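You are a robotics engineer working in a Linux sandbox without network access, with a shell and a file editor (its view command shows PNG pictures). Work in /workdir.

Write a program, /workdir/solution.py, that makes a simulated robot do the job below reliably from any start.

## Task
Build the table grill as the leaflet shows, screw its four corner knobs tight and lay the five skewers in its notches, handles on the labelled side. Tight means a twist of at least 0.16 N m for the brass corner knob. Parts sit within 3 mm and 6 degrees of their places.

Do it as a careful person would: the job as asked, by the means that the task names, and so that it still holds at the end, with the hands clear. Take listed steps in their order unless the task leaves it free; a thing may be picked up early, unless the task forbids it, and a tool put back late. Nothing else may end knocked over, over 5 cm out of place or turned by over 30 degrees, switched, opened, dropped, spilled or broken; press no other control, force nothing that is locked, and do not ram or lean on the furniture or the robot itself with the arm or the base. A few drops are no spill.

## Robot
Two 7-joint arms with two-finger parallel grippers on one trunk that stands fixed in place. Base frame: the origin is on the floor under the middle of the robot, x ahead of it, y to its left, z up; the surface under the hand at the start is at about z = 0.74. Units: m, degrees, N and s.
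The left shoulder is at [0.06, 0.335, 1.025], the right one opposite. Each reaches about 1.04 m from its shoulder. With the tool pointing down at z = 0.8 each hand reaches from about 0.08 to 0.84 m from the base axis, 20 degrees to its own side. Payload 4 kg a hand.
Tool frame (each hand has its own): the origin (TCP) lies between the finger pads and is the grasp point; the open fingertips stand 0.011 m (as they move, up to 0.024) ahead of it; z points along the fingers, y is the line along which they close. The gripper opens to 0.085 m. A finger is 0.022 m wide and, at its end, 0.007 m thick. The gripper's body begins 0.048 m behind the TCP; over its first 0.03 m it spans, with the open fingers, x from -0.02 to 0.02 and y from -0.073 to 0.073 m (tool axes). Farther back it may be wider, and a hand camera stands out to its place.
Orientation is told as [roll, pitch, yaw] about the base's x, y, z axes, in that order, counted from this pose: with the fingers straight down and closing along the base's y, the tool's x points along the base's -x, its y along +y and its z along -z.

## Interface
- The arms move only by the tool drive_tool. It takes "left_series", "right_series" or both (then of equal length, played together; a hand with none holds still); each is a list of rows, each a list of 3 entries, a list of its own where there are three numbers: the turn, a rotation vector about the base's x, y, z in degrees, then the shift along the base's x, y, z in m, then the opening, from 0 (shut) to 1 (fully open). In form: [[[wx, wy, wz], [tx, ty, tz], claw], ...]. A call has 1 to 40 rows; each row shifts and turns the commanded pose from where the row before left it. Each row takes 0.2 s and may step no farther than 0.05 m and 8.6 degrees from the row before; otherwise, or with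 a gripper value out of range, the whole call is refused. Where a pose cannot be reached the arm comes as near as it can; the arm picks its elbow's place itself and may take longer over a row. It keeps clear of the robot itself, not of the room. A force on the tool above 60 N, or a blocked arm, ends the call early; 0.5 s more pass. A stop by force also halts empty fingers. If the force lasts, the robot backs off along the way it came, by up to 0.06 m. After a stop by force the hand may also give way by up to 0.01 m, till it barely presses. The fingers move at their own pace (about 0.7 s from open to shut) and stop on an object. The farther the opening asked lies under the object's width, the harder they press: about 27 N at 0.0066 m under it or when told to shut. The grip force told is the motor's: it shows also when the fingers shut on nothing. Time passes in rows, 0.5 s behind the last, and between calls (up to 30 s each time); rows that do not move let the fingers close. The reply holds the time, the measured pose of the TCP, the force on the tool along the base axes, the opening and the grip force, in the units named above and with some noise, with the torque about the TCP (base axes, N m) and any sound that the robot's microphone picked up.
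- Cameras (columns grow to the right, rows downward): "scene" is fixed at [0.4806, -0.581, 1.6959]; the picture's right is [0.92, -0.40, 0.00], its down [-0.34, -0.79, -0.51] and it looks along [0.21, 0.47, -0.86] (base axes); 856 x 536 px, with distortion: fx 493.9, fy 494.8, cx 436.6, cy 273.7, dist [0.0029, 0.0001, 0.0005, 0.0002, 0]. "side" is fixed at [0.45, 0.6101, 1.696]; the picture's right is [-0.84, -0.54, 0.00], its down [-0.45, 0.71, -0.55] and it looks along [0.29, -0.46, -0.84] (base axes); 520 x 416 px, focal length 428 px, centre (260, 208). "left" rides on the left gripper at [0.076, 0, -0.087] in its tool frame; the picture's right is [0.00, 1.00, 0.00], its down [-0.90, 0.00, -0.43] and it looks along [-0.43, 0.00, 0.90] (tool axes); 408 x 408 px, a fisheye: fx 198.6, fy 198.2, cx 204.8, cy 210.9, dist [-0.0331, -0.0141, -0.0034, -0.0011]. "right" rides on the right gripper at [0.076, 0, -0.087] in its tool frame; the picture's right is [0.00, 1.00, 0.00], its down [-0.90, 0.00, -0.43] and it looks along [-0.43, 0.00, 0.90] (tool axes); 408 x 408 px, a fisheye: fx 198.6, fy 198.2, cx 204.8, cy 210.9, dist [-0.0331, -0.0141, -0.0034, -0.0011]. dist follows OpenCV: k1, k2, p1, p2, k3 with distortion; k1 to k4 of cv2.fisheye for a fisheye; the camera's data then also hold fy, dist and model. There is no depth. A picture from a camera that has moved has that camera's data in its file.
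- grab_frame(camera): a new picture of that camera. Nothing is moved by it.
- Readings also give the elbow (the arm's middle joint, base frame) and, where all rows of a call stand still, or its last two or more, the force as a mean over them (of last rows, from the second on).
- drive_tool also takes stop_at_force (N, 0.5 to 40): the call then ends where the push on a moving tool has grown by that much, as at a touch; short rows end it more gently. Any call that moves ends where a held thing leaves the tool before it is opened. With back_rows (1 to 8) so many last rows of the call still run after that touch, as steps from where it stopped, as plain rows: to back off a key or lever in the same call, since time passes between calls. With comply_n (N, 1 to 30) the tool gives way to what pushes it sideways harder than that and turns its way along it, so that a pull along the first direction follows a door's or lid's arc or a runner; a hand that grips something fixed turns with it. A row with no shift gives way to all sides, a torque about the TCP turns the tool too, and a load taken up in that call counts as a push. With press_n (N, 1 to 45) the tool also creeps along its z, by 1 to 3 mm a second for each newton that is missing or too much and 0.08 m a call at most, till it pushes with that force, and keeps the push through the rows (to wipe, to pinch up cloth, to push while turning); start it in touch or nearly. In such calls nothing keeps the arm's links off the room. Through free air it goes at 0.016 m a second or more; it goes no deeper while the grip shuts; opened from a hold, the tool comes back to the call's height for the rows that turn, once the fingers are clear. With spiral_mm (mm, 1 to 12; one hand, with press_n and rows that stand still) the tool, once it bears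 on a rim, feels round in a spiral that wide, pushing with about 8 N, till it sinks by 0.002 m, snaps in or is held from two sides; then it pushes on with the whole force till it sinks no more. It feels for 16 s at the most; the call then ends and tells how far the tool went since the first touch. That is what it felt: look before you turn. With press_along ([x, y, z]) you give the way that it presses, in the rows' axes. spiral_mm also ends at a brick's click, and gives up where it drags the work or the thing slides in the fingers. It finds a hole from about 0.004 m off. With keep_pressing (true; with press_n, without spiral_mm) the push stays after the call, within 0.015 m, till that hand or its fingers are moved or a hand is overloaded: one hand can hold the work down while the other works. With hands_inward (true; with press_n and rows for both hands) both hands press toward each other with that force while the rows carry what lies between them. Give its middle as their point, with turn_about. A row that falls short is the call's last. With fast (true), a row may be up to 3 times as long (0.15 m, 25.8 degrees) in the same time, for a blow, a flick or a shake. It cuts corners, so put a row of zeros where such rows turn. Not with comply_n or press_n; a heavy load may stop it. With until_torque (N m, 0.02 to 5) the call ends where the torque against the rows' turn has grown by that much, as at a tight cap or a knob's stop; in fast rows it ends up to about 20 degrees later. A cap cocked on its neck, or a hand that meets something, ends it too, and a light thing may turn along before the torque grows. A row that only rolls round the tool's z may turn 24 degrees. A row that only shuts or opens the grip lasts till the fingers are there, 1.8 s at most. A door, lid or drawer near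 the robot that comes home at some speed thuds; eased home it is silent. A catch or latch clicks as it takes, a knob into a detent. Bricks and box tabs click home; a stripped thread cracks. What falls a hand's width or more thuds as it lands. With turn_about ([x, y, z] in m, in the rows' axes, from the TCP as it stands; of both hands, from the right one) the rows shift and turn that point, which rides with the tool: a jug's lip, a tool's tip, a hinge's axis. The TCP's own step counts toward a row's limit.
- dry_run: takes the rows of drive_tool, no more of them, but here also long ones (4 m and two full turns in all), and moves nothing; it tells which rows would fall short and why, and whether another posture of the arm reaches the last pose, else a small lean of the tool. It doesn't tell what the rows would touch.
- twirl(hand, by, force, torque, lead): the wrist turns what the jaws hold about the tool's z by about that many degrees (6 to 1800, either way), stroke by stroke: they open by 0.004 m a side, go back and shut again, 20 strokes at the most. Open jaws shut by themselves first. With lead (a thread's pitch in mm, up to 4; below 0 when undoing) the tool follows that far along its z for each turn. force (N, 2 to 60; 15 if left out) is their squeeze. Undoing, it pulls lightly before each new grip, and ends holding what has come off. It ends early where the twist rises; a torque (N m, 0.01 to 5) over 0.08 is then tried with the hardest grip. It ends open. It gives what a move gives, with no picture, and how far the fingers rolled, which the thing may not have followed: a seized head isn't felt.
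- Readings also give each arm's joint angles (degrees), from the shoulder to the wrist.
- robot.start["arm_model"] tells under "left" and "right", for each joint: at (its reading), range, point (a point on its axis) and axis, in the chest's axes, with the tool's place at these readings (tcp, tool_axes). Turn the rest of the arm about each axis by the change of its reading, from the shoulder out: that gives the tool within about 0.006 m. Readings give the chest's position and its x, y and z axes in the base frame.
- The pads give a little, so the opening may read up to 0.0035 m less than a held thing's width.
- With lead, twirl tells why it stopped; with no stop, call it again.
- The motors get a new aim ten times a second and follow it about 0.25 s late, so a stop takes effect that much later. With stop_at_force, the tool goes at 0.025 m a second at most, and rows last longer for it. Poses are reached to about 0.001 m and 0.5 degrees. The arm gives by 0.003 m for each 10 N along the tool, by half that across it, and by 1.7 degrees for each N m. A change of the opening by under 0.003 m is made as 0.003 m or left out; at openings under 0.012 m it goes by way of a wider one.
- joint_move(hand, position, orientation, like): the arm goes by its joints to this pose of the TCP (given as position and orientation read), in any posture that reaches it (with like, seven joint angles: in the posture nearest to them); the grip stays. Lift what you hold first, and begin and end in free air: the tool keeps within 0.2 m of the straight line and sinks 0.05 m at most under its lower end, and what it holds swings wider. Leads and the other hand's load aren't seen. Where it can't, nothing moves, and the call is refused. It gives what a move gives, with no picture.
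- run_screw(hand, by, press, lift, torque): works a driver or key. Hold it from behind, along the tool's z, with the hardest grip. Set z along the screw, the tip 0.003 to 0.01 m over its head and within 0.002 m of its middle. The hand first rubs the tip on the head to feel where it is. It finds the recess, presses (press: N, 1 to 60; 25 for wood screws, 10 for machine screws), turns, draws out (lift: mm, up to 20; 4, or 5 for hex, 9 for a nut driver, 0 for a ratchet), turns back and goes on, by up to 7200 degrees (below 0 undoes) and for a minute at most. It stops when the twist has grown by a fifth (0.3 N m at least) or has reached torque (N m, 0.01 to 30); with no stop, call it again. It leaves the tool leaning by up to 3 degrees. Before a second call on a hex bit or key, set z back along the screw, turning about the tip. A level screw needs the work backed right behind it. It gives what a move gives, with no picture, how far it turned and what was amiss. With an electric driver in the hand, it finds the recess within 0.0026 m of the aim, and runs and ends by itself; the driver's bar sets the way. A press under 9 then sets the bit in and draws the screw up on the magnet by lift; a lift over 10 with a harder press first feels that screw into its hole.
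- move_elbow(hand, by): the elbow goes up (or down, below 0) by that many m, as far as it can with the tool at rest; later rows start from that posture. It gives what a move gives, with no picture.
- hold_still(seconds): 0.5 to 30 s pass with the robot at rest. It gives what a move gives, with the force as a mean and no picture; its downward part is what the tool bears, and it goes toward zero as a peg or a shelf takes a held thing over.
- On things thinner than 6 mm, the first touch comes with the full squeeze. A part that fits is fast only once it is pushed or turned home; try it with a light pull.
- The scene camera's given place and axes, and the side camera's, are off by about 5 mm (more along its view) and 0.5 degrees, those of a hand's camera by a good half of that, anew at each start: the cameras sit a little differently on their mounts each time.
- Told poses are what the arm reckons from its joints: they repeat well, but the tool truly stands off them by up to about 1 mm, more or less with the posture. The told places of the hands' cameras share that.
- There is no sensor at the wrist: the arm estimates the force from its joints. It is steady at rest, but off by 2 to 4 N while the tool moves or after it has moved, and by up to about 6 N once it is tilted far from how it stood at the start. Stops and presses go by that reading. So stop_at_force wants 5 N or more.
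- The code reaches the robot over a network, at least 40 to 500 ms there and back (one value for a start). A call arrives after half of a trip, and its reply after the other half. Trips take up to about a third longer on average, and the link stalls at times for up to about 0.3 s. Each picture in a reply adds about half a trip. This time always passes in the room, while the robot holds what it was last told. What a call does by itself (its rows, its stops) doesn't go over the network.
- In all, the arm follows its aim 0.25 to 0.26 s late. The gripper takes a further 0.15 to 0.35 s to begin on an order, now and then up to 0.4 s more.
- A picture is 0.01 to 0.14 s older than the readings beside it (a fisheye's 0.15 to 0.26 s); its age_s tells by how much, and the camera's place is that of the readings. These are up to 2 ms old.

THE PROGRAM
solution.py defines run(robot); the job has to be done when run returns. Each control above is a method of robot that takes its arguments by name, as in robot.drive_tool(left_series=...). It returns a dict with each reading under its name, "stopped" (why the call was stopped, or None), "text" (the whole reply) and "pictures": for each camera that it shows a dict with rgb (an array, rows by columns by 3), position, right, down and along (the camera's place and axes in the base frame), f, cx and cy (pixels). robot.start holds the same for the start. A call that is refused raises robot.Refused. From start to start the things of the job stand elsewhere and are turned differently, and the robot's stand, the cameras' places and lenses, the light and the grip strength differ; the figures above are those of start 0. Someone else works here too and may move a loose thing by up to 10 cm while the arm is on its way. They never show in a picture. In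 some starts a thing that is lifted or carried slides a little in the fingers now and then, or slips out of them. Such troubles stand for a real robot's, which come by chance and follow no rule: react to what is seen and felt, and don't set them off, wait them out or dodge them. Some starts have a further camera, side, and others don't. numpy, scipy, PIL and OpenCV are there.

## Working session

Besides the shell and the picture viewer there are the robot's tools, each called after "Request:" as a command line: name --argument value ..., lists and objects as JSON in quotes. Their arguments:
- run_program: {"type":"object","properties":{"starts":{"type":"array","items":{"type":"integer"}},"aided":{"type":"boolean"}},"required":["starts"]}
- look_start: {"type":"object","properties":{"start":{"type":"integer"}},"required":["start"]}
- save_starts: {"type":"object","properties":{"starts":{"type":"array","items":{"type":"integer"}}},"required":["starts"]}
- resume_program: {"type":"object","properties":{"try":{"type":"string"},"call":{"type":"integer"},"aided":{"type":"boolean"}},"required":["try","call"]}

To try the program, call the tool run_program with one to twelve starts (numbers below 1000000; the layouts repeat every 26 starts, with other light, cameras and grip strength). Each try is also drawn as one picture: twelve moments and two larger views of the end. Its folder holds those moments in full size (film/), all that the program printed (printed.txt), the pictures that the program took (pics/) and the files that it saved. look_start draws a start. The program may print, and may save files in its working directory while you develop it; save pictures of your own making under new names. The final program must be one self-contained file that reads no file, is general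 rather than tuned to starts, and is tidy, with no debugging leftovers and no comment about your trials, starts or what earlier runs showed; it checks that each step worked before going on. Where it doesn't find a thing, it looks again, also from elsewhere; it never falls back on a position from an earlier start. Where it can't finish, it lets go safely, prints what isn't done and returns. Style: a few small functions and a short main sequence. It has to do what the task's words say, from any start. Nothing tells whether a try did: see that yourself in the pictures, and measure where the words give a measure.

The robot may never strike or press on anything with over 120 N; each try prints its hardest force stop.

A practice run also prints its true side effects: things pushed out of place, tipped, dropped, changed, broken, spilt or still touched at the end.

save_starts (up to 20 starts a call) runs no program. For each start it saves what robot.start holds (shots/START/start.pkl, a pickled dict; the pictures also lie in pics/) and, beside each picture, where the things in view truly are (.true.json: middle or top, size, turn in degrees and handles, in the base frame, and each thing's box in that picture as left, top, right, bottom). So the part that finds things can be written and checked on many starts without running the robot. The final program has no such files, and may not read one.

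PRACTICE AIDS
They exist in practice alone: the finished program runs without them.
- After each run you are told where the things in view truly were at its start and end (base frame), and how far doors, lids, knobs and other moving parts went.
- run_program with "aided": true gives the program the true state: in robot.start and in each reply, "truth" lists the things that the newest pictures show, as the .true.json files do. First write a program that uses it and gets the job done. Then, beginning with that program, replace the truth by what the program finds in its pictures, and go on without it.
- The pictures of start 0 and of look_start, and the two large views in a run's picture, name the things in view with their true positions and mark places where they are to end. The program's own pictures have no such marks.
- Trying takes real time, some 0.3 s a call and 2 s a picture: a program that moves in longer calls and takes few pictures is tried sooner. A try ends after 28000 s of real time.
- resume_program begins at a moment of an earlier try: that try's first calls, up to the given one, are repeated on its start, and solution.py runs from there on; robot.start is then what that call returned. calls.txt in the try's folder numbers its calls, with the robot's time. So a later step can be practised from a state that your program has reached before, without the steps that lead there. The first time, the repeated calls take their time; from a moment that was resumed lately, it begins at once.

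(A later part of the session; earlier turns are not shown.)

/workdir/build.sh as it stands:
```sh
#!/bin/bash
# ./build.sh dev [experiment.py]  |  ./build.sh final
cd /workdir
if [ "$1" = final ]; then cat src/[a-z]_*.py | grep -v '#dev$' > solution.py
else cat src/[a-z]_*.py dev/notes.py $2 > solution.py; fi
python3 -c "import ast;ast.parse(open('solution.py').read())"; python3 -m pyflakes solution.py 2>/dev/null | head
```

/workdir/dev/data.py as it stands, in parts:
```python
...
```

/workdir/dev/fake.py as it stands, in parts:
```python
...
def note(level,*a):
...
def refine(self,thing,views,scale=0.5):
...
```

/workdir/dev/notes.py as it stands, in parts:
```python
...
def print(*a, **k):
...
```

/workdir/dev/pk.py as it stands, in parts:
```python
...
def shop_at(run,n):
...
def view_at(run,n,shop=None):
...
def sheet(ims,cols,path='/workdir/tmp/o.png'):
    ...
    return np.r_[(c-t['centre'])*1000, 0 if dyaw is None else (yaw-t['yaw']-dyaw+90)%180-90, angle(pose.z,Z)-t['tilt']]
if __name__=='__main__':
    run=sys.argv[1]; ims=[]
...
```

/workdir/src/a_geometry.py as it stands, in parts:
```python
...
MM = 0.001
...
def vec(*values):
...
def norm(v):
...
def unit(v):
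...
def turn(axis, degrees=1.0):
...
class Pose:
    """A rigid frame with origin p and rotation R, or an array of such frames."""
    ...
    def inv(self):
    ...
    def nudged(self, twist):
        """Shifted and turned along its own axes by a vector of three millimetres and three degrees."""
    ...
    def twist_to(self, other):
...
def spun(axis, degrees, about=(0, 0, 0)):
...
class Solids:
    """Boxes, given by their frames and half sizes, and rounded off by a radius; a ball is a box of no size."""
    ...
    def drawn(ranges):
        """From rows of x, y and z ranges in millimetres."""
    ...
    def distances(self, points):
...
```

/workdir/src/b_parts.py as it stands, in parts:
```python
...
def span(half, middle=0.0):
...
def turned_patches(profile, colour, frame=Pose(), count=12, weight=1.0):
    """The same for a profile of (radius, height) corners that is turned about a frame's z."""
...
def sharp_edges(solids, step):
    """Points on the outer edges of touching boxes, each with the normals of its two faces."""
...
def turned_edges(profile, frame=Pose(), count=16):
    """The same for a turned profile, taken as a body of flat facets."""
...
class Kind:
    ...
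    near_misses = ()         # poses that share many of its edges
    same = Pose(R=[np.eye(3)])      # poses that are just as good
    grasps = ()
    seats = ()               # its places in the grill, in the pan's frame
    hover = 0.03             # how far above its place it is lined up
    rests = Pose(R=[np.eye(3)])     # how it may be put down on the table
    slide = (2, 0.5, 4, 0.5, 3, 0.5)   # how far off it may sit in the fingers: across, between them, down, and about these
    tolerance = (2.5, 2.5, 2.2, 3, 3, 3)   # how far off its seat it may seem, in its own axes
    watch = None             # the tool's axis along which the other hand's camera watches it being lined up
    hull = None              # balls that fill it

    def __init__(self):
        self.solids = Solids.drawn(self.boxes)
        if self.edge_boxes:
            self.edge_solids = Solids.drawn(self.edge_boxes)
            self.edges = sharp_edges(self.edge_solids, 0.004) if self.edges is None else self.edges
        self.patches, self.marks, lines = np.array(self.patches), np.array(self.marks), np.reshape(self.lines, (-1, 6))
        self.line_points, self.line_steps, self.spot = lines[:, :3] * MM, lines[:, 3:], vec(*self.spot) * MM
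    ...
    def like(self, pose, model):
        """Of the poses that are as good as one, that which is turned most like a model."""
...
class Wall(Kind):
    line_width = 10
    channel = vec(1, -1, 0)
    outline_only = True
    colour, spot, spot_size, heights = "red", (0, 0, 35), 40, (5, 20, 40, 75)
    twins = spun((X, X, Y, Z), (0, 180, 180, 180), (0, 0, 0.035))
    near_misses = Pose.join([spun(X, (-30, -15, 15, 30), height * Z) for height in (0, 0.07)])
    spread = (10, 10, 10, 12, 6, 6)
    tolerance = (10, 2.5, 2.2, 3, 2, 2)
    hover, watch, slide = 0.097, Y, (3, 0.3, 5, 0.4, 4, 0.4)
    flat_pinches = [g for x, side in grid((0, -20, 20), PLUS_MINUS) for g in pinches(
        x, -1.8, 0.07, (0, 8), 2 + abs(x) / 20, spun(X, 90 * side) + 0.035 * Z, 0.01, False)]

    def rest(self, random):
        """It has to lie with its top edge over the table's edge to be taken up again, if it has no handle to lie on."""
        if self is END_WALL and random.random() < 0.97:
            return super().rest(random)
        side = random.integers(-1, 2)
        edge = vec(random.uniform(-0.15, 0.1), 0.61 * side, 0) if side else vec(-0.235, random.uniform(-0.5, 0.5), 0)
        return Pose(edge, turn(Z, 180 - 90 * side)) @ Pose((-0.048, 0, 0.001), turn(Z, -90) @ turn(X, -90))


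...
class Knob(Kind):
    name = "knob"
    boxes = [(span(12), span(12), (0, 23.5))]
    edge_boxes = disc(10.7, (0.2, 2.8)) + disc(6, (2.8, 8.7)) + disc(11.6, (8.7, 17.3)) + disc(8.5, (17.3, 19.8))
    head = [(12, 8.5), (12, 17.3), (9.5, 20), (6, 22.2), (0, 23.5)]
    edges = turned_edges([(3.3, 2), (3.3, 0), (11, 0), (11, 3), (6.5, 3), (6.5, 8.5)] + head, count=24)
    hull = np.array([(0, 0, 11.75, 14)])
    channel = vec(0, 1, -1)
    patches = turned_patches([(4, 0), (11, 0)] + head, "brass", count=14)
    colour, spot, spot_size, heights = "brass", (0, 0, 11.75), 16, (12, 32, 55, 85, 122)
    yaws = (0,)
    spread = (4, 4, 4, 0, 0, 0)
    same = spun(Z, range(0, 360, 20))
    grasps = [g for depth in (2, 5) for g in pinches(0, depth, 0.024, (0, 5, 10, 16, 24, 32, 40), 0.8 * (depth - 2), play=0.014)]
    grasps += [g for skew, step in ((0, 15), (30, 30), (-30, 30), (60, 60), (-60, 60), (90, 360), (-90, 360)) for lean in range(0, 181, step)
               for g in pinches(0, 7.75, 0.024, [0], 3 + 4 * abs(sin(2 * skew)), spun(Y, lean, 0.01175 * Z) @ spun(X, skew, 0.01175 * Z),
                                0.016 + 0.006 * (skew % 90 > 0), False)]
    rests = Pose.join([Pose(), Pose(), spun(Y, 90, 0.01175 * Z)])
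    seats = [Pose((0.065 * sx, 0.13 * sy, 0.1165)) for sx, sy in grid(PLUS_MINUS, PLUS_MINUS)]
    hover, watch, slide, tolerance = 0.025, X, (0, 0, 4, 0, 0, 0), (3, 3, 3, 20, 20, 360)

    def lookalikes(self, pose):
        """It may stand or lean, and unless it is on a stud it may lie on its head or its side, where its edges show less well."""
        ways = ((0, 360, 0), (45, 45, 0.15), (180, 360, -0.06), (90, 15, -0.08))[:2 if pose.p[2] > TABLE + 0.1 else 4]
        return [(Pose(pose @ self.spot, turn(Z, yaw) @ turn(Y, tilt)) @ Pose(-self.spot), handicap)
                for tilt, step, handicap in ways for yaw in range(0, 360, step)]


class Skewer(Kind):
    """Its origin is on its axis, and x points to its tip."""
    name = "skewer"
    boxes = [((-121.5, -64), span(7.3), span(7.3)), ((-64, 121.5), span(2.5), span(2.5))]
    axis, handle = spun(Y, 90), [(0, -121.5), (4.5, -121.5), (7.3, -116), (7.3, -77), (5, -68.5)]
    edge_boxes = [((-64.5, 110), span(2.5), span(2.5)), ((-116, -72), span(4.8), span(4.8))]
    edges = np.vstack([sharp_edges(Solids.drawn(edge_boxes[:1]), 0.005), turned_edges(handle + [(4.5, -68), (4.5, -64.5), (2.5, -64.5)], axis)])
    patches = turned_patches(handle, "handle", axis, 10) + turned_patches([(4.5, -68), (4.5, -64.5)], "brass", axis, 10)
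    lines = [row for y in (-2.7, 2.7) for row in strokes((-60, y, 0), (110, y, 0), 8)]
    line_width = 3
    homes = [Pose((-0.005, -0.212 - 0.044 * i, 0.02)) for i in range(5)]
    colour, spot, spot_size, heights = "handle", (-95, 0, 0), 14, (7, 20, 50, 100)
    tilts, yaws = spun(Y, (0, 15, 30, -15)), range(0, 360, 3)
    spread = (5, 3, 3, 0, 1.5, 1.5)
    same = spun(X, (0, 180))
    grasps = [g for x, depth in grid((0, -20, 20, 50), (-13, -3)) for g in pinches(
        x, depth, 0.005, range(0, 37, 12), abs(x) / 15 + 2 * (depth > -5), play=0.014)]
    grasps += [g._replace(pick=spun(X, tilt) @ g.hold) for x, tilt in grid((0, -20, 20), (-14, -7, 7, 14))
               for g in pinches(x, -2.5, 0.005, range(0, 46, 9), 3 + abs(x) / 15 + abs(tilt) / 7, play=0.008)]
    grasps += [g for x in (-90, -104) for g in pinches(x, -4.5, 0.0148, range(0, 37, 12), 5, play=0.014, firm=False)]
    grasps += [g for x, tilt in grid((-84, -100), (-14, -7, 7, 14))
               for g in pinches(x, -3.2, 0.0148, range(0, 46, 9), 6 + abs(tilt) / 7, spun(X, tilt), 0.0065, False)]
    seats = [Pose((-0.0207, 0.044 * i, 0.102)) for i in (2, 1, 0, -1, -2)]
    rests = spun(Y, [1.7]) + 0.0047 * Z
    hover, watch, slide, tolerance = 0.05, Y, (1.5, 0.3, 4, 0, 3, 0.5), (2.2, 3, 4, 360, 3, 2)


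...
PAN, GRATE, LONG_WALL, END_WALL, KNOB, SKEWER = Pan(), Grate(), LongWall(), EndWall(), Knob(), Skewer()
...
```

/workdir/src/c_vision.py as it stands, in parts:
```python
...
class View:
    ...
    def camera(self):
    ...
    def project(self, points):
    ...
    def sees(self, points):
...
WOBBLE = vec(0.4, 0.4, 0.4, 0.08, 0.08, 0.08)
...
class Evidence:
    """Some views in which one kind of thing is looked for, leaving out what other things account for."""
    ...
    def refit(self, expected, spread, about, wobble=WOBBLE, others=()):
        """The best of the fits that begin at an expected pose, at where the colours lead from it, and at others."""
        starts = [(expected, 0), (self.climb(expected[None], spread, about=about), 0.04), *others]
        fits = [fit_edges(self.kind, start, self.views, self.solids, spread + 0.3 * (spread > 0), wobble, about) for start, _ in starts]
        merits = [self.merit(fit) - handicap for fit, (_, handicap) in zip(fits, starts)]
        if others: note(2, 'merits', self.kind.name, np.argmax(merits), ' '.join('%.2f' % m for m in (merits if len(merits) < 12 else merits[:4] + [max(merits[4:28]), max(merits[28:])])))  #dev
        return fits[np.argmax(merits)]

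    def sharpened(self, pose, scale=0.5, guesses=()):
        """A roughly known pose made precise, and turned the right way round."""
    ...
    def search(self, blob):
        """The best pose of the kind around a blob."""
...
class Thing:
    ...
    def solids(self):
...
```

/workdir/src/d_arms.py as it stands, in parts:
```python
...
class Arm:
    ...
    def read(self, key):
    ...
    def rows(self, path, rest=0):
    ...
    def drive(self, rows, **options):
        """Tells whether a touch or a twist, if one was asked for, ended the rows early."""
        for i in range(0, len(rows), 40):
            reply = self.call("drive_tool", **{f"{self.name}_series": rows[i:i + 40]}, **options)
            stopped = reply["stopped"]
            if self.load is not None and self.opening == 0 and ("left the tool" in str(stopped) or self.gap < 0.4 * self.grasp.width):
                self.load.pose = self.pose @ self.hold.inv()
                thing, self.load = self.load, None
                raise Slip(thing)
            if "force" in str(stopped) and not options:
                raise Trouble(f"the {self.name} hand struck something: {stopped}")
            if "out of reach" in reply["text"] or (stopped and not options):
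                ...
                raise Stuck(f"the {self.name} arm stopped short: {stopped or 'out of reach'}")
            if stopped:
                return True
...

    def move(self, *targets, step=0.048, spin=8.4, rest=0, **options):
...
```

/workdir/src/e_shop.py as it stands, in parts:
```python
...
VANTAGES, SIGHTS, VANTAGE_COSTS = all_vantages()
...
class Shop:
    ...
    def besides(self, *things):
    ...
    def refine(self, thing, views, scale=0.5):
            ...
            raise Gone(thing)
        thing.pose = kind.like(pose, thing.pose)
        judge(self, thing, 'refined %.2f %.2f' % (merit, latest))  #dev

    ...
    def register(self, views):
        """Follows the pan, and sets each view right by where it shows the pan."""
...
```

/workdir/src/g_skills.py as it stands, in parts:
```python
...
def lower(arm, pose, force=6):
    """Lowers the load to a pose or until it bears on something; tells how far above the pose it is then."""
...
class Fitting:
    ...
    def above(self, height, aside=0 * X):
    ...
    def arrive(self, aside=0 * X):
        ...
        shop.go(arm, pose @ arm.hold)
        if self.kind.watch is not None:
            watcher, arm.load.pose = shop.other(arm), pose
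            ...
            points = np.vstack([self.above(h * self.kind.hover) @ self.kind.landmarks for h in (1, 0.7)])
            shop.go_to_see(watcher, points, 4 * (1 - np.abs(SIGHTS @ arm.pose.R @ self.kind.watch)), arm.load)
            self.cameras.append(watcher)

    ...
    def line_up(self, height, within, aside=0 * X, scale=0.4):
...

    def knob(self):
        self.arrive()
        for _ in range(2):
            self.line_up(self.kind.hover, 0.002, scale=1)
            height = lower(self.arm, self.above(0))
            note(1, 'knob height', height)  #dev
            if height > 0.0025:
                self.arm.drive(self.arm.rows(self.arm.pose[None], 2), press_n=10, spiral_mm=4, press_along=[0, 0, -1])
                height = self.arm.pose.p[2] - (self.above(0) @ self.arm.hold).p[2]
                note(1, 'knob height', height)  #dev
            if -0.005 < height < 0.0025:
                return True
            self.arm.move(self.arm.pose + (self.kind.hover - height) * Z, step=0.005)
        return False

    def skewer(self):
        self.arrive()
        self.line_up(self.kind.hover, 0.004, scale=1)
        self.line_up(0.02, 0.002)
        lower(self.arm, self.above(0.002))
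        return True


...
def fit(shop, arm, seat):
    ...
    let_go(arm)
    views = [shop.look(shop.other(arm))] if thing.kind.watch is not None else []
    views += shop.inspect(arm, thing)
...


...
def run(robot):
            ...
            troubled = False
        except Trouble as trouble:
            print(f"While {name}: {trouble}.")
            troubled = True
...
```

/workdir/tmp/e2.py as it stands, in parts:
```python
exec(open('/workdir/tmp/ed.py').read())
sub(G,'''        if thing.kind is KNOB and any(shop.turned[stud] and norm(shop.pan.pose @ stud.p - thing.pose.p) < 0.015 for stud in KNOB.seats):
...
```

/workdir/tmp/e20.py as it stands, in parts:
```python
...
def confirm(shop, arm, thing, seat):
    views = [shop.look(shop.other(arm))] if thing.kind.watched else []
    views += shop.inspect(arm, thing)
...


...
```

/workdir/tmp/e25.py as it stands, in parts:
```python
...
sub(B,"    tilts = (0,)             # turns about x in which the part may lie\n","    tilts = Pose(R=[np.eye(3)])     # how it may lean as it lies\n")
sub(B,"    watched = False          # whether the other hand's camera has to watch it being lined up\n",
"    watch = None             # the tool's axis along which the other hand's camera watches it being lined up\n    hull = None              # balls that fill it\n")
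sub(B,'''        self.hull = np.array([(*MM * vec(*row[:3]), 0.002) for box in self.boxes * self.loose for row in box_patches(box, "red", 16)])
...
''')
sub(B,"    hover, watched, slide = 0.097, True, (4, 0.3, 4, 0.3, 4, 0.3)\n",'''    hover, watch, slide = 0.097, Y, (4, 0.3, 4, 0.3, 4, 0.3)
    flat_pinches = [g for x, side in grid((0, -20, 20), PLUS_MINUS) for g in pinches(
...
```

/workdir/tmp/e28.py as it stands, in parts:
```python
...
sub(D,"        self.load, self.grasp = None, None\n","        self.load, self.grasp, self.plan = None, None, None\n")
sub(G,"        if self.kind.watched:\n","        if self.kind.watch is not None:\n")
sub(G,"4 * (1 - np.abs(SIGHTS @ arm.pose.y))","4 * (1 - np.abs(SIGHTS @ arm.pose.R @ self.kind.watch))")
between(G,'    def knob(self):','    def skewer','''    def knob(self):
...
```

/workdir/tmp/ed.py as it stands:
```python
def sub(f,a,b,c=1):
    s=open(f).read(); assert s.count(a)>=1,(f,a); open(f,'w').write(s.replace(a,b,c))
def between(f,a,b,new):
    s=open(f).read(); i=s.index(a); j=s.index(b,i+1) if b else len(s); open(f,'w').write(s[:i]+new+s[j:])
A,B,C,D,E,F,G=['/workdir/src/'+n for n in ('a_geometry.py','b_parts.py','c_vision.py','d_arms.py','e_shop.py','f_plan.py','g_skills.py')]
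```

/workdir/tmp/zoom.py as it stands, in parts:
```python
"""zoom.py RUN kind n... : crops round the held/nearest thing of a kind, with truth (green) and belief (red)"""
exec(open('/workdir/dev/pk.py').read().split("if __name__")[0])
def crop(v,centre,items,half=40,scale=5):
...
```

View /workdir/tmp/o.png

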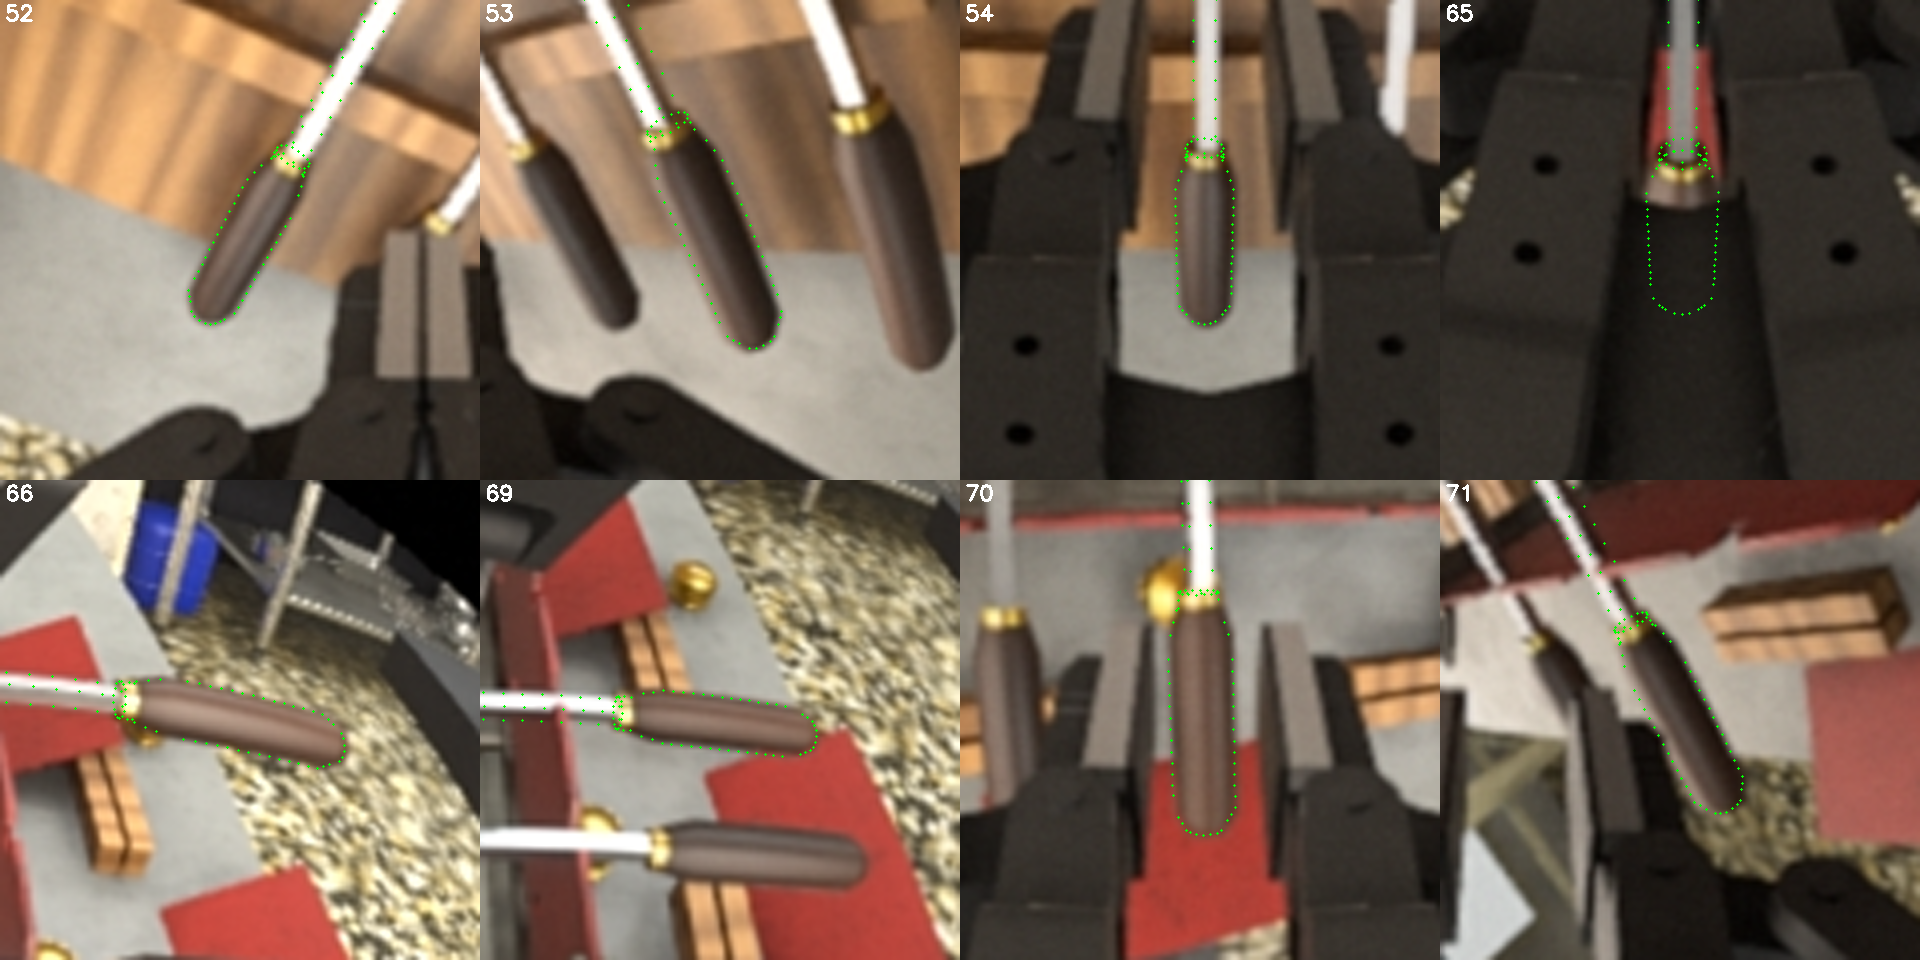

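```bash
cd /workdir && cat > tmp/skp.py <<'E'
exec(open('/workdir/dev/pk.py').read().split("if __name__")[0])
xs=np.arange(-128,-55,0.25); ys=np.arange(-12,12,0.25); xt=np.arange(95,128,0.25)
acc=[];acct=[]
for run in ('023_start20','023_start19','023_start15','023_start7'):
    N=len(glob.glob('runs/%s/p*.pkl'%run))
    for n in range(22,N+1):
        v=view_at(run,n)
        for t in v.truth or []:
            if 'skewer' not in t['name'] or 'board' in t['name'] or abs(t['tilt'])>0.3: continue
            pose=Pose(t['centre'],turn(Z,t['yaw']+90)); 
            if pose.x[0]<0: pose=pose@spun(Z,180)
            for X0,A,mid in((xs,acc,-0.08),(xt,acct,0.11)):
                eye=pose.inv()@v.camera.p-vec(mid,0,0)
                if norm(eye)>0.24 or abs(unit(eye)[0])>0.2: continue
                side=unit(np.cross(eye,X))
                pts=pose@((X0[None,:,None]*X+ys[:,None,None]*side)*MM)
                if not v.sees(pts.reshape(-1,3)).all(): continue
                px=v.project(pts.reshape(-1,3))
                im=np.stack([map_coordinates(v.rgb[...,c].astype(float),px.T[::-1],order=1) for c in range(3)],-1).reshape(len(ys),len(X0),3)
                A.append(im)
print(len(acc),len(acct))
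a=np.median(acc,0); b=np.median(acct,0)
im=np.hstack([a,b]).astype(np.uint8)[:,:,::-1]; im=cv2.resize(im,None,fx=4,fy=4,interpolation=cv2.INTER_CUBIC)
for X0,o in((xs,0),(xt,len(xs))):
  for i,x in enumerate(X0):
    if x%5==0: cv2.line(im,((i+o)*4+2,0),((i+o)*4+2,20),(0,255,0)); cv2.putText(im,str(int(x)),((i+o)*4-15,35),0,0.5,(0,255,0))
cv2.imwrite('tmp/o.png',im)
c=a[44:53].mean(0)
for x,r in zip(xs,c):
    if -75<x<-60 and x%0.5==0: print(x,r.round(), end=' | ')
E
python3 tmp/skp.py
```

```text
21 8
-74.5 [88. 69. 58.] | -74.0 [87. 68. 57.] | -73.5 [86. 67. 56.] | -73.0 [86. 67. 56.] | -72.5 [87. 68. 56.] | -72.0 [87. 67. 56.] | -71.5 [87. 67. 56.] | -71.0 [86. 66. 55.] | -70.5 [85. 65. 53.] | -70.0 [85. 65. 49.] | -69.5 [85. 65. 46.] | -69.0 [86. 66. 45.] | -68.5 [89. 68. 47.] | -68.0 [89. 68. 49.] | -67.5 [106.  80.  50.] | -67.0 [122.  98.  57.] | -66.5 [140. 119.  65.] | -66.0 [166. 139.  75.] | -65.5 [174. 152.  83.] | -65.0 [180. 155.  91.] | -64.5 [183. 159. 102.] | -64.0 [185. 163. 115.] | -63.5 [187. 168. 122.] | -63.0 [175. 166. 128.] | -62.5 [167. 159. 132.] | -62.0 [157. 150. 133.] | -61.5 [154. 149. 136.] | -61.0 [154. 149. 139.] | -60.5 [153. 150. 142.] | 
```

View /workdir/tmp/o.png

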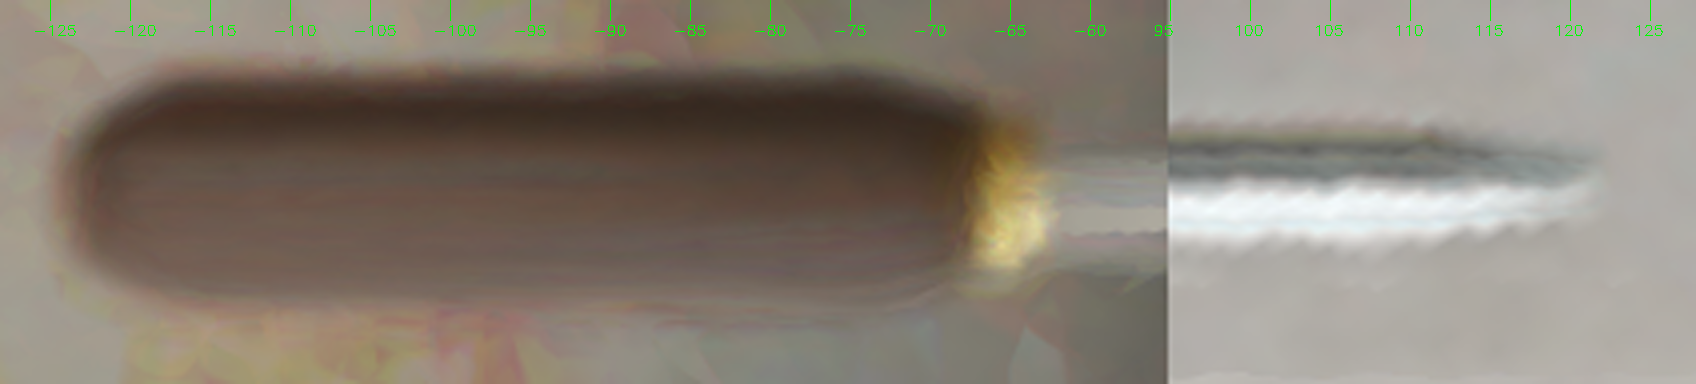

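```bash
cd /workdir && cat > tmp/skp.py <<'E'
exec(open('/workdir/dev/pk.py').read().split("if __name__")[0])
xs=np.arange(-128,-55,0.25); ys=np.arange(-10,10,0.25)
ims=[]
for run in ('023_start20','023_start19','023_start15','023_start7'):
    N=len(glob.glob('runs/%s/p*.pkl'%run)); k=0
    for n in range(22,N+1):
        v=view_at(run,n)
        for t in v.truth or []:
            if 'skewer' not in t['name'] or 'board' in t['name'] or abs(t['tilt'])>0.3: continue
            pose=Pose(t['centre'],turn(Z,t['yaw']+90)); 
            if pose.x[0]<0: pose=pose@spun(Z,180)
            eye=pose.inv()@v.camera.p-vec(-0.08,0,0)
            if norm(eye)>0.26 or abs(unit(eye)[0])>0.35: continue
            side=unit(np.cross(eye,X))
            pts=pose@((xs[None,:,None]*X+ys[:,None,None]*side)*MM)
            if not v.sees(pts.reshape(-1,3)).all(): continue
            px=v.project(pts.reshape(-1,3))
            im=np.stack([map_coordinates(v.rgb[...,c].astype(float),px.T[::-1],order=1) for c in range(3)],-1).reshape(len(ys),len(xs),3)
            im=np.ascontiguousarray(im.astype(np.uint8)[:,:,::-1])
            for x in (-121.5,-68,-64.5): cv2.line(im,(int((x+128)*4),0),(int((x+128)*4),22),(0,255,0))
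            cv2.putText(im,'%s %d %s %.2f'%(run[9:],n,t['name'][-2:],unit(eye)[0]),(5,75),0,0.45,(255,255,0)); k+=1
            if k<=15: ims.append(im)
sheet(ims,5)
print(t)
E
python3 tmp/skp.py
```

```text
{'name': 'table grill pan', 'centre': [0.755, -0.016, 0.801], 'size': [0.274, 0.144, 0.122], 'yaw': -71.0, 'tilt': 0, 'foot_top_z': [0.74, 0.862]}
```

View /workdir/tmp/o.png

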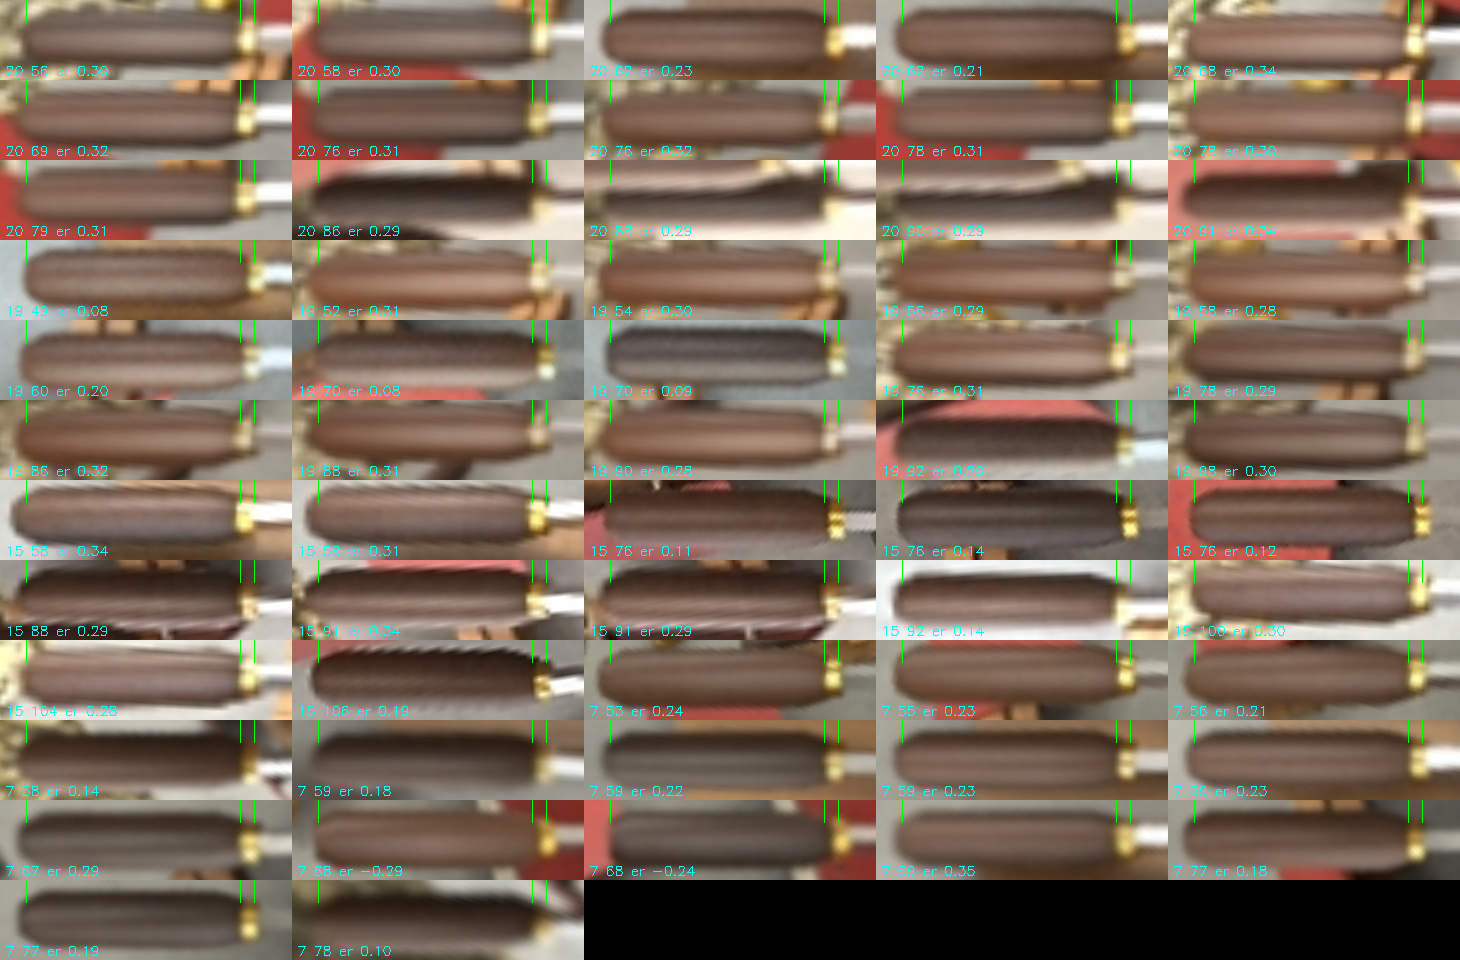

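```bash
cd /workdir && cat > tmp/ske.py <<'E'
exec(open('/workdir/dev/pk.py').read().split("if __name__")[0])
import re
rng=np.random.default_rng(0); R=[];H=[]
for run in ('023_start20','023_start19','023_start15','023_start7'):
    for l in open('runs/%s/log.txt'%run):
        m=re.search(r' p(\d+) +(refined|held) .*skewer \[(.*?)\]',l)
        if not m: continue
        n=int(m.group(1)); c=vec(*map(float,m.group(3).split()))*MM
        s=shop_at(run,n); views=[view_at(run,k,s) for k in (n-1,n)]
        t=min([t for t in s.things if t.kind is SKEWER],key=lambda t:norm(t.pose.p-c))
        tr=[x for v in views for x in v.truth if 'skewer' in x['name'] and norm(x['centre']-c)<0.012]
        if not tr: continue
        tr=tr[-1]; t.pose=Pose(tr['centre'],t.pose.R)
        ev=Evidence(SKEWER,views,s.besides(t)); es=[]
        for d in (-2.5,0,2.5):
            if m.group(2)=='held': p=ev.refit(t.pose.nudged(vec(d*0.6,0,1,0,0,0)),SKEWER.slide,Pose(),0.2*WOBBLE)
            else: p=ev.sharpened(t.pose.nudged(vec(d,1,1,0,0,0.5)),0.3)
            es.append(t.pose.twist_to(p)[:3])
        (H if m.group(2)=='held' else R).append(es)
for name,A in (('refined',R),('held',H)):
    A=np.array(A); print(name,len(A),'mean',A.mean((0,1)).round(2).tolist(),'sd',A.std((0,1)).round(2).tolist(),'|x|>1.5: %.2f >2.2: %.2f'%((abs(A[...,0])>1.5).mean(),(abs(A[...,0])>2.2).mean()))
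    print(np.sort(A[:,1,0]))
E
(time python3 tmp/ske.py) 2>&1 | grep -v '^$\|user\|sys'
python3 - <<'E'
exec(open('/workdir/tmp/ed.py').read())
between(B,'    boxes = [((-121.5, -64)','    lines = [row for y in (-2.7','''    boxes = [((-123, -63), span(7.3), span(7.3)), ((-63, 122), span(2.5), span(2.5))]
    axis, handle = spun(Y, 90), [(0, -123), (3.5, -123), (6, -120.5), (7.3, -116), (7.3, -75), (5, -67.2)]
    ferrule = [(4.5, -67), (4.5, -63), (2.5, -63)]
    edge_boxes = [((-63, 110), span(2.5), span(2.5)), ((-116, -72), span(4.8), span(4.8))]
    edges = np.vstack([sharp_edges(Solids.drawn(edge_boxes[:1]), 0.005), turned_edges(handle + ferrule, axis)])
    patches = turned_patches(handle, "handle", axis, 10) + turned_patches(ferrule[:2], "brass", axis, 10)
''')
E
grep -n -A10 '^class Skewer' src/b_parts.py | tail -9; python3 tmp/ske.py
```

```text
refined 71 mean [-0.05, -0.29, 0.54] sd [1.54, 0.48, 0.77] |x|>1.5: 0.41 >2.2: 0.16
[-2.2 -2.2 -2.1 -1.9 -1.8 -1.8 -1.8 -1.7 -1.7 -1.7 -1.2 -1.2 -1.2 -1.2 -1.1 -1.  -0.9 -0.8 -0.8 -0.6 -0.6 -0.5 -0.5 -0.5 -0.5 -0.3 -0.2 -0.1 -0.   0.   0.2  0.2  0.2  0.2  0.2  0.2  0.3  0.3  0.4
  0.4  0.4  0.5  0.5  0.5  0.5  0.6  0.6  0.6  0.7  0.7  0.7  0.7  0.8  0.8  0.8  0.9  0.9  0.9  0.9  1.1  1.1  1.4  1.5  1.5  1.5  1.5  1.7  2.   2.2  2.4  3.1]
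held 48 mean [-0.52, -0.31, 0.5] sd [1.38, 0.45, 0.56] |x|>1.5: 0.35 >2.2: 0.19
[-2.9 -2.9 -2.7 -2.4 -2.2 -2.2 -2.2 -2.1 -2.1 -1.8 -1.8 -1.7 -1.6 -1.6 -1.4 -1.2 -0.9 -0.7 -0.5 -0.5 -0.4 -0.4 -0.4 -0.3 -0.3 -0.2 -0.2 -0.1 -0.  -0.  -0.   0.1  0.2  0.2  0.2  0.2  0.3  0.4  0.4
  0.5  0.6  0.7  0.7  1.1  1.1  1.2  1.5  2.2]
real	2m50.931s
363-    name = "skewer"
364-    boxes = [((-123, -63), span(7.3), span(7.3)), ((-63, 122), span(2.5), span(2.5))]
365-    axis, handle = spun(Y, 90), [(0, -123), (3.5, -123), (6, -120.5), (7.3, -116), (7.3, -75), (5, -67.2)]
366-    ferrule = [(4.5, -67), (4.5, -63), (2.5, -63)]
367-    edge_boxes = [((-63, 110), span(2.5), span(2.5)), ((-116, -72), span(4.8), span(4.8))]
368-    edges = np.vstack([sharp_edges(Solids.drawn(edge_boxes[:1]), 0.005), turned_edges(handle + ferrule, axis)])
369-    patches = turned_patches(handle, "handle", axis, 10) + turned_patches(ferrule[:2], "brass", axis, 10)
370-    lines = [row for y in (-2.7, 2.7) for row in strokes((-60, y, 0), (110, y, 0), 8)]
371-    line_width = 3
refined 71 mean [0.49, -0.29, 0.36] sd [0.57, 0.45, 0.68] |x|>1.5: 0.03 >2.2: 0.00
[-0.7 -0.7 -0.6 -0.4 -0.3 -0.3 -0.2 -0.2 -0.2 -0.2 -0.1 -0.  -0.  -0.   0.   0.1  0.1  0.1  0.2  0.3  0.3  0.3  0.3  0.4  0.4  0.4  0.4  0.4  0.4  0.4  0.5  0.5  0.5  0.5  0.5  0.5  0.5  0.5  0.6
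  0.6  0.6  0.6  0.6  0.6  0.7  0.7  0.7  0.7  0.7  0.7  0.8  0.8  0.8  0.8  0.8  0.8  0.8  0.9  0.9  0.9  0.9  1.   1.   1.   1.1  1.2  1.2  1.2  1.2  1.4  1.8]
held 48 mean [0.24, -0.34, 0.44] sd [0.7, 0.41, 0.54] |x|>1.5: 0.01 >2.2: 0.00
[-1.4 -1.4 -1.2 -1.  -0.8 -0.7 -0.6 -0.6 -0.2 -0.2 -0.1 -0.1 -0.1 -0.1 -0.1 -0.   0.1  0.1  0.1  0.1  0.2  0.2  0.2  0.3  0.3  0.4  0.4  0.5  0.6  0.6  0.6  0.6  0.6  0.6  0.7  0.7  0.7  0.7  0.7
  0.8  0.9  1.   1.   1.   1.1  1.3  1.4  1.4]
```

```bash
cd /workdir && python3 - <<'E'
exec(open('/workdir/tmp/ed.py').read())
sub(B,'''[(0, -123), (3.5, -123), (6, -120.5), (7.3, -116), (7.3, -75), (5, -67.2)]
    ferrule = [(4.5, -67), (4.5, -63), (2.5, -63)]''','''[(0, -122.6), (3.5, -122.6), (6, -120), (7.3, -115.6), (7.3, -74.6), (5, -66.8)]
    ferrule = [(4.5, -66.6), (4.5, -62.6), (2.5, -62.6)]''')
sub(C,"(merits if len(merits) < 12 else merits[:4] + [max(merits[4:28]), max(merits[28:])])","merits[:4] + [max(merits)]")
sub(B,"hover, watch, slide, tolerance = 0.025, X, (0, 0, 4, 0, 0, 0), (3, 3, 3, 20, 20, 360)","hover, slide, tolerance = 0.025, (0, 0, 0, 0, 0, 0), (3, 3, 3, 20, 20, 360)")
sub(B,"    watch = None             # the tool's axis along which the other hand's camera watches it being lined up\n","    watched = False          # whether the other hand's camera has to watch it being lined up\n")
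sub(B,"hover, watch, slide = 0.097, Y,","hover, watched, slide = 0.097, True,")
sub(B,"hover, watch, slide, tolerance = 0.05, Y,","hover, watched, slide, tolerance = 0.05, True,")
sub(G,"if self.kind.watch is not None:","if self.kind.watched:")
sub(G,"np.abs(SIGHTS @ arm.pose.R @ self.kind.watch)","np.abs(SIGHTS @ arm.pose.y)")
sub(G,"if thing.kind.watch is not None else []","if thing.kind.watched else []")
between(G,"    def knob(self):","    def skewer(self):",'''    def knob(self):
        """One that bears too high is on the stud's rim, or has slid in the fingers; feeling round settles that."""
        arm = self.arm
        self.arrive()
        for _ in range(2):
            self.line_up(self.kind.hover, 0.002)
            height = lower(arm, self.above(0))
            note(1, 'knob height', height)  #dev
            if height < 0.0025:
                return True
            arm.drive(arm.rows(arm.pose[None], 2), press_n=10, spiral_mm=4, press_along=[0, 0, -1])
            height = arm.pose.p[2] - (self.above(0) @ arm.hold).p[2]
            note(1, 'knob height', height, arm.state['stopped'], arm.state['text'][-150:].replace('\\n', ' '))  #dev
            if "sank" in str(arm.state["stopped"]) and height > -0.007:
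                return True
            arm.move(arm.pose + (self.kind.hover - height) * Z, step=0.005)
        return False

''')
sub(E,'''        thing.pose = kind.like(pose, thing.pose)
''','''        afloat = evidence.solids.distances(pose @ kind.edges[:, 0]).min()
        thing.pose = kind.like(pose, thing.pose) + -afloat * (0 < afloat < 0.006) * Z
''')
sub(D,'''            if "force" in str(stopped) and not options:''','''            if "left the tool" in str(stopped):
                return False
            if "force" in str(stopped) and not options:''')
sub(G,"        except Trouble as trouble:\n            print(","        except (Trouble, ValueError, LookupError) as trouble:\n            if not isinstance(trouble, Trouble): note(0, __import__('traceback').format_exc())  #dev\n            print(")
E
grep -h -B3 -A3 "left the tool" runs/023*/log.txt | cut -c1-250 | head -30; grep -n watch src/*.py dev/fake.py
```

```text
 491 c157 p80   refined 0.93 1.17 skewer [511. 460. 749.] err [ 1.3 -1.7  4.4] yaw -0.1 tilt 0.6/2.0
 498 c157 p80   gap 0.0 short [ 0.3 -0.4  0.3 -0.3 -0.1 -0.1]
 498 c157 p80 !! While fitting skewer 4: the skewer is not where it was.
 500 c157 p80 stuck left stopped in row 3 (left hand): the held thing left the tool; the commanded pose is now the measured one [0.5107, 0.4506, 0.8033] [0.7, 11.3, -86.0] [9.7, 40.2, 26.3, 104.3, -9.1, 36.8, -76.1] [1.8, -0.4, -0.7] time: 500.4 left
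 500 c157 p80 !! While fitting skewer 4: the left arm stopped short: stopped in row 3 (left hand): the held thing left the tool; the commanded pose is now the measured one.
 500 c157 p80     travel left 1 0 0.008
 502 c157 p81     travel left 1 0 0.020
 504 c157 p82     travel left 1 0 0.020
src/b_parts.py:194:    watched = False          # whether the other hand's camera has to watch it being lined up
src/b_parts.py:282:    hover, watched, slide = 0.097, True, (3, 0.3, 5, 0.4, 4, 0.4)
src/b_parts.py:386:    hover, watched, slide, tolerance = 0.05, True, (1.5, 0.3, 4, 0, 3, 0.5), (2.2, 3, 4, 360, 3, 2)
src/g_skills.py:87:        if self.kind.watched:
src/g_skills.py:88:            watcher, arm.load.pose = shop.other(arm), pose
src/g_skills.py:89:            watcher.opening = 0
src/g_skills.py:91:            shop.go_to_see(watcher, points, 4 * (1 - np.abs(SIGHTS @ arm.pose.y)), arm.load)
src/g_skills.py:92:            self.cameras.append(watcher)
src/g_skills.py:187:    views = [shop.look(shop.other(arm))] if thing.kind.watched else []
```

```bash
cd /workdir && python3 - <<'E'
exec(open('/workdir/tmp/ed.py').read())
sub(D,'''            if "left the tool" in str(stopped):
                return False
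''','')
E
cat > dev/x24.py <<'E'

_undone = undone
def undone(shop):
    if shop.arms[0].state['time'] > 420: return {}
    return {n: s for n, s in _undone(shop).items() if 'finding' in n or 'knob' in n}
def shut_in(shop, kind):
    return []
E
./build.sh dev dev/x24.py; (timeout 250 python3 dev/fake.py 1 2>&1 | tail -3) &
cat > tmp/smoke.py <<'E'
exec(open('/workdir/dev/pk.py').read().split("if __name__")[0])
run='023_start1'
N=len(glob.glob('runs/%s/p*.pkl'%run)); s=shop_at(run,N); vs=[view_at(run,k,s) for k in (N-1,N)]
t=max([t for t in s.things if t.kind is KNOB],key=lambda t:t.pose.p[2]); s.register(vs); print(t.pose.p*1000); s.refine(t,vs,0.3); print(t.pose.p*1000,[x['centre'] for x in vs[1].truth if 'knob' in x['name']])
E
D=1 python3 tmp/smoke.py; wait
```

```text
[769.7 114.3 857.6]
    merits knob 11 0.93 0.89 0.92 0.43 0.94
[769.4 114.3 856.8] [[0.77, 0.115, 0.868], [0.581, -0.166, 0.752], [0.515, -0.343, 0.752], [0.565, -0.49, 0.752]]
1 ok t1330 c58 relays 0 slides 0 maxcost 5.5
```

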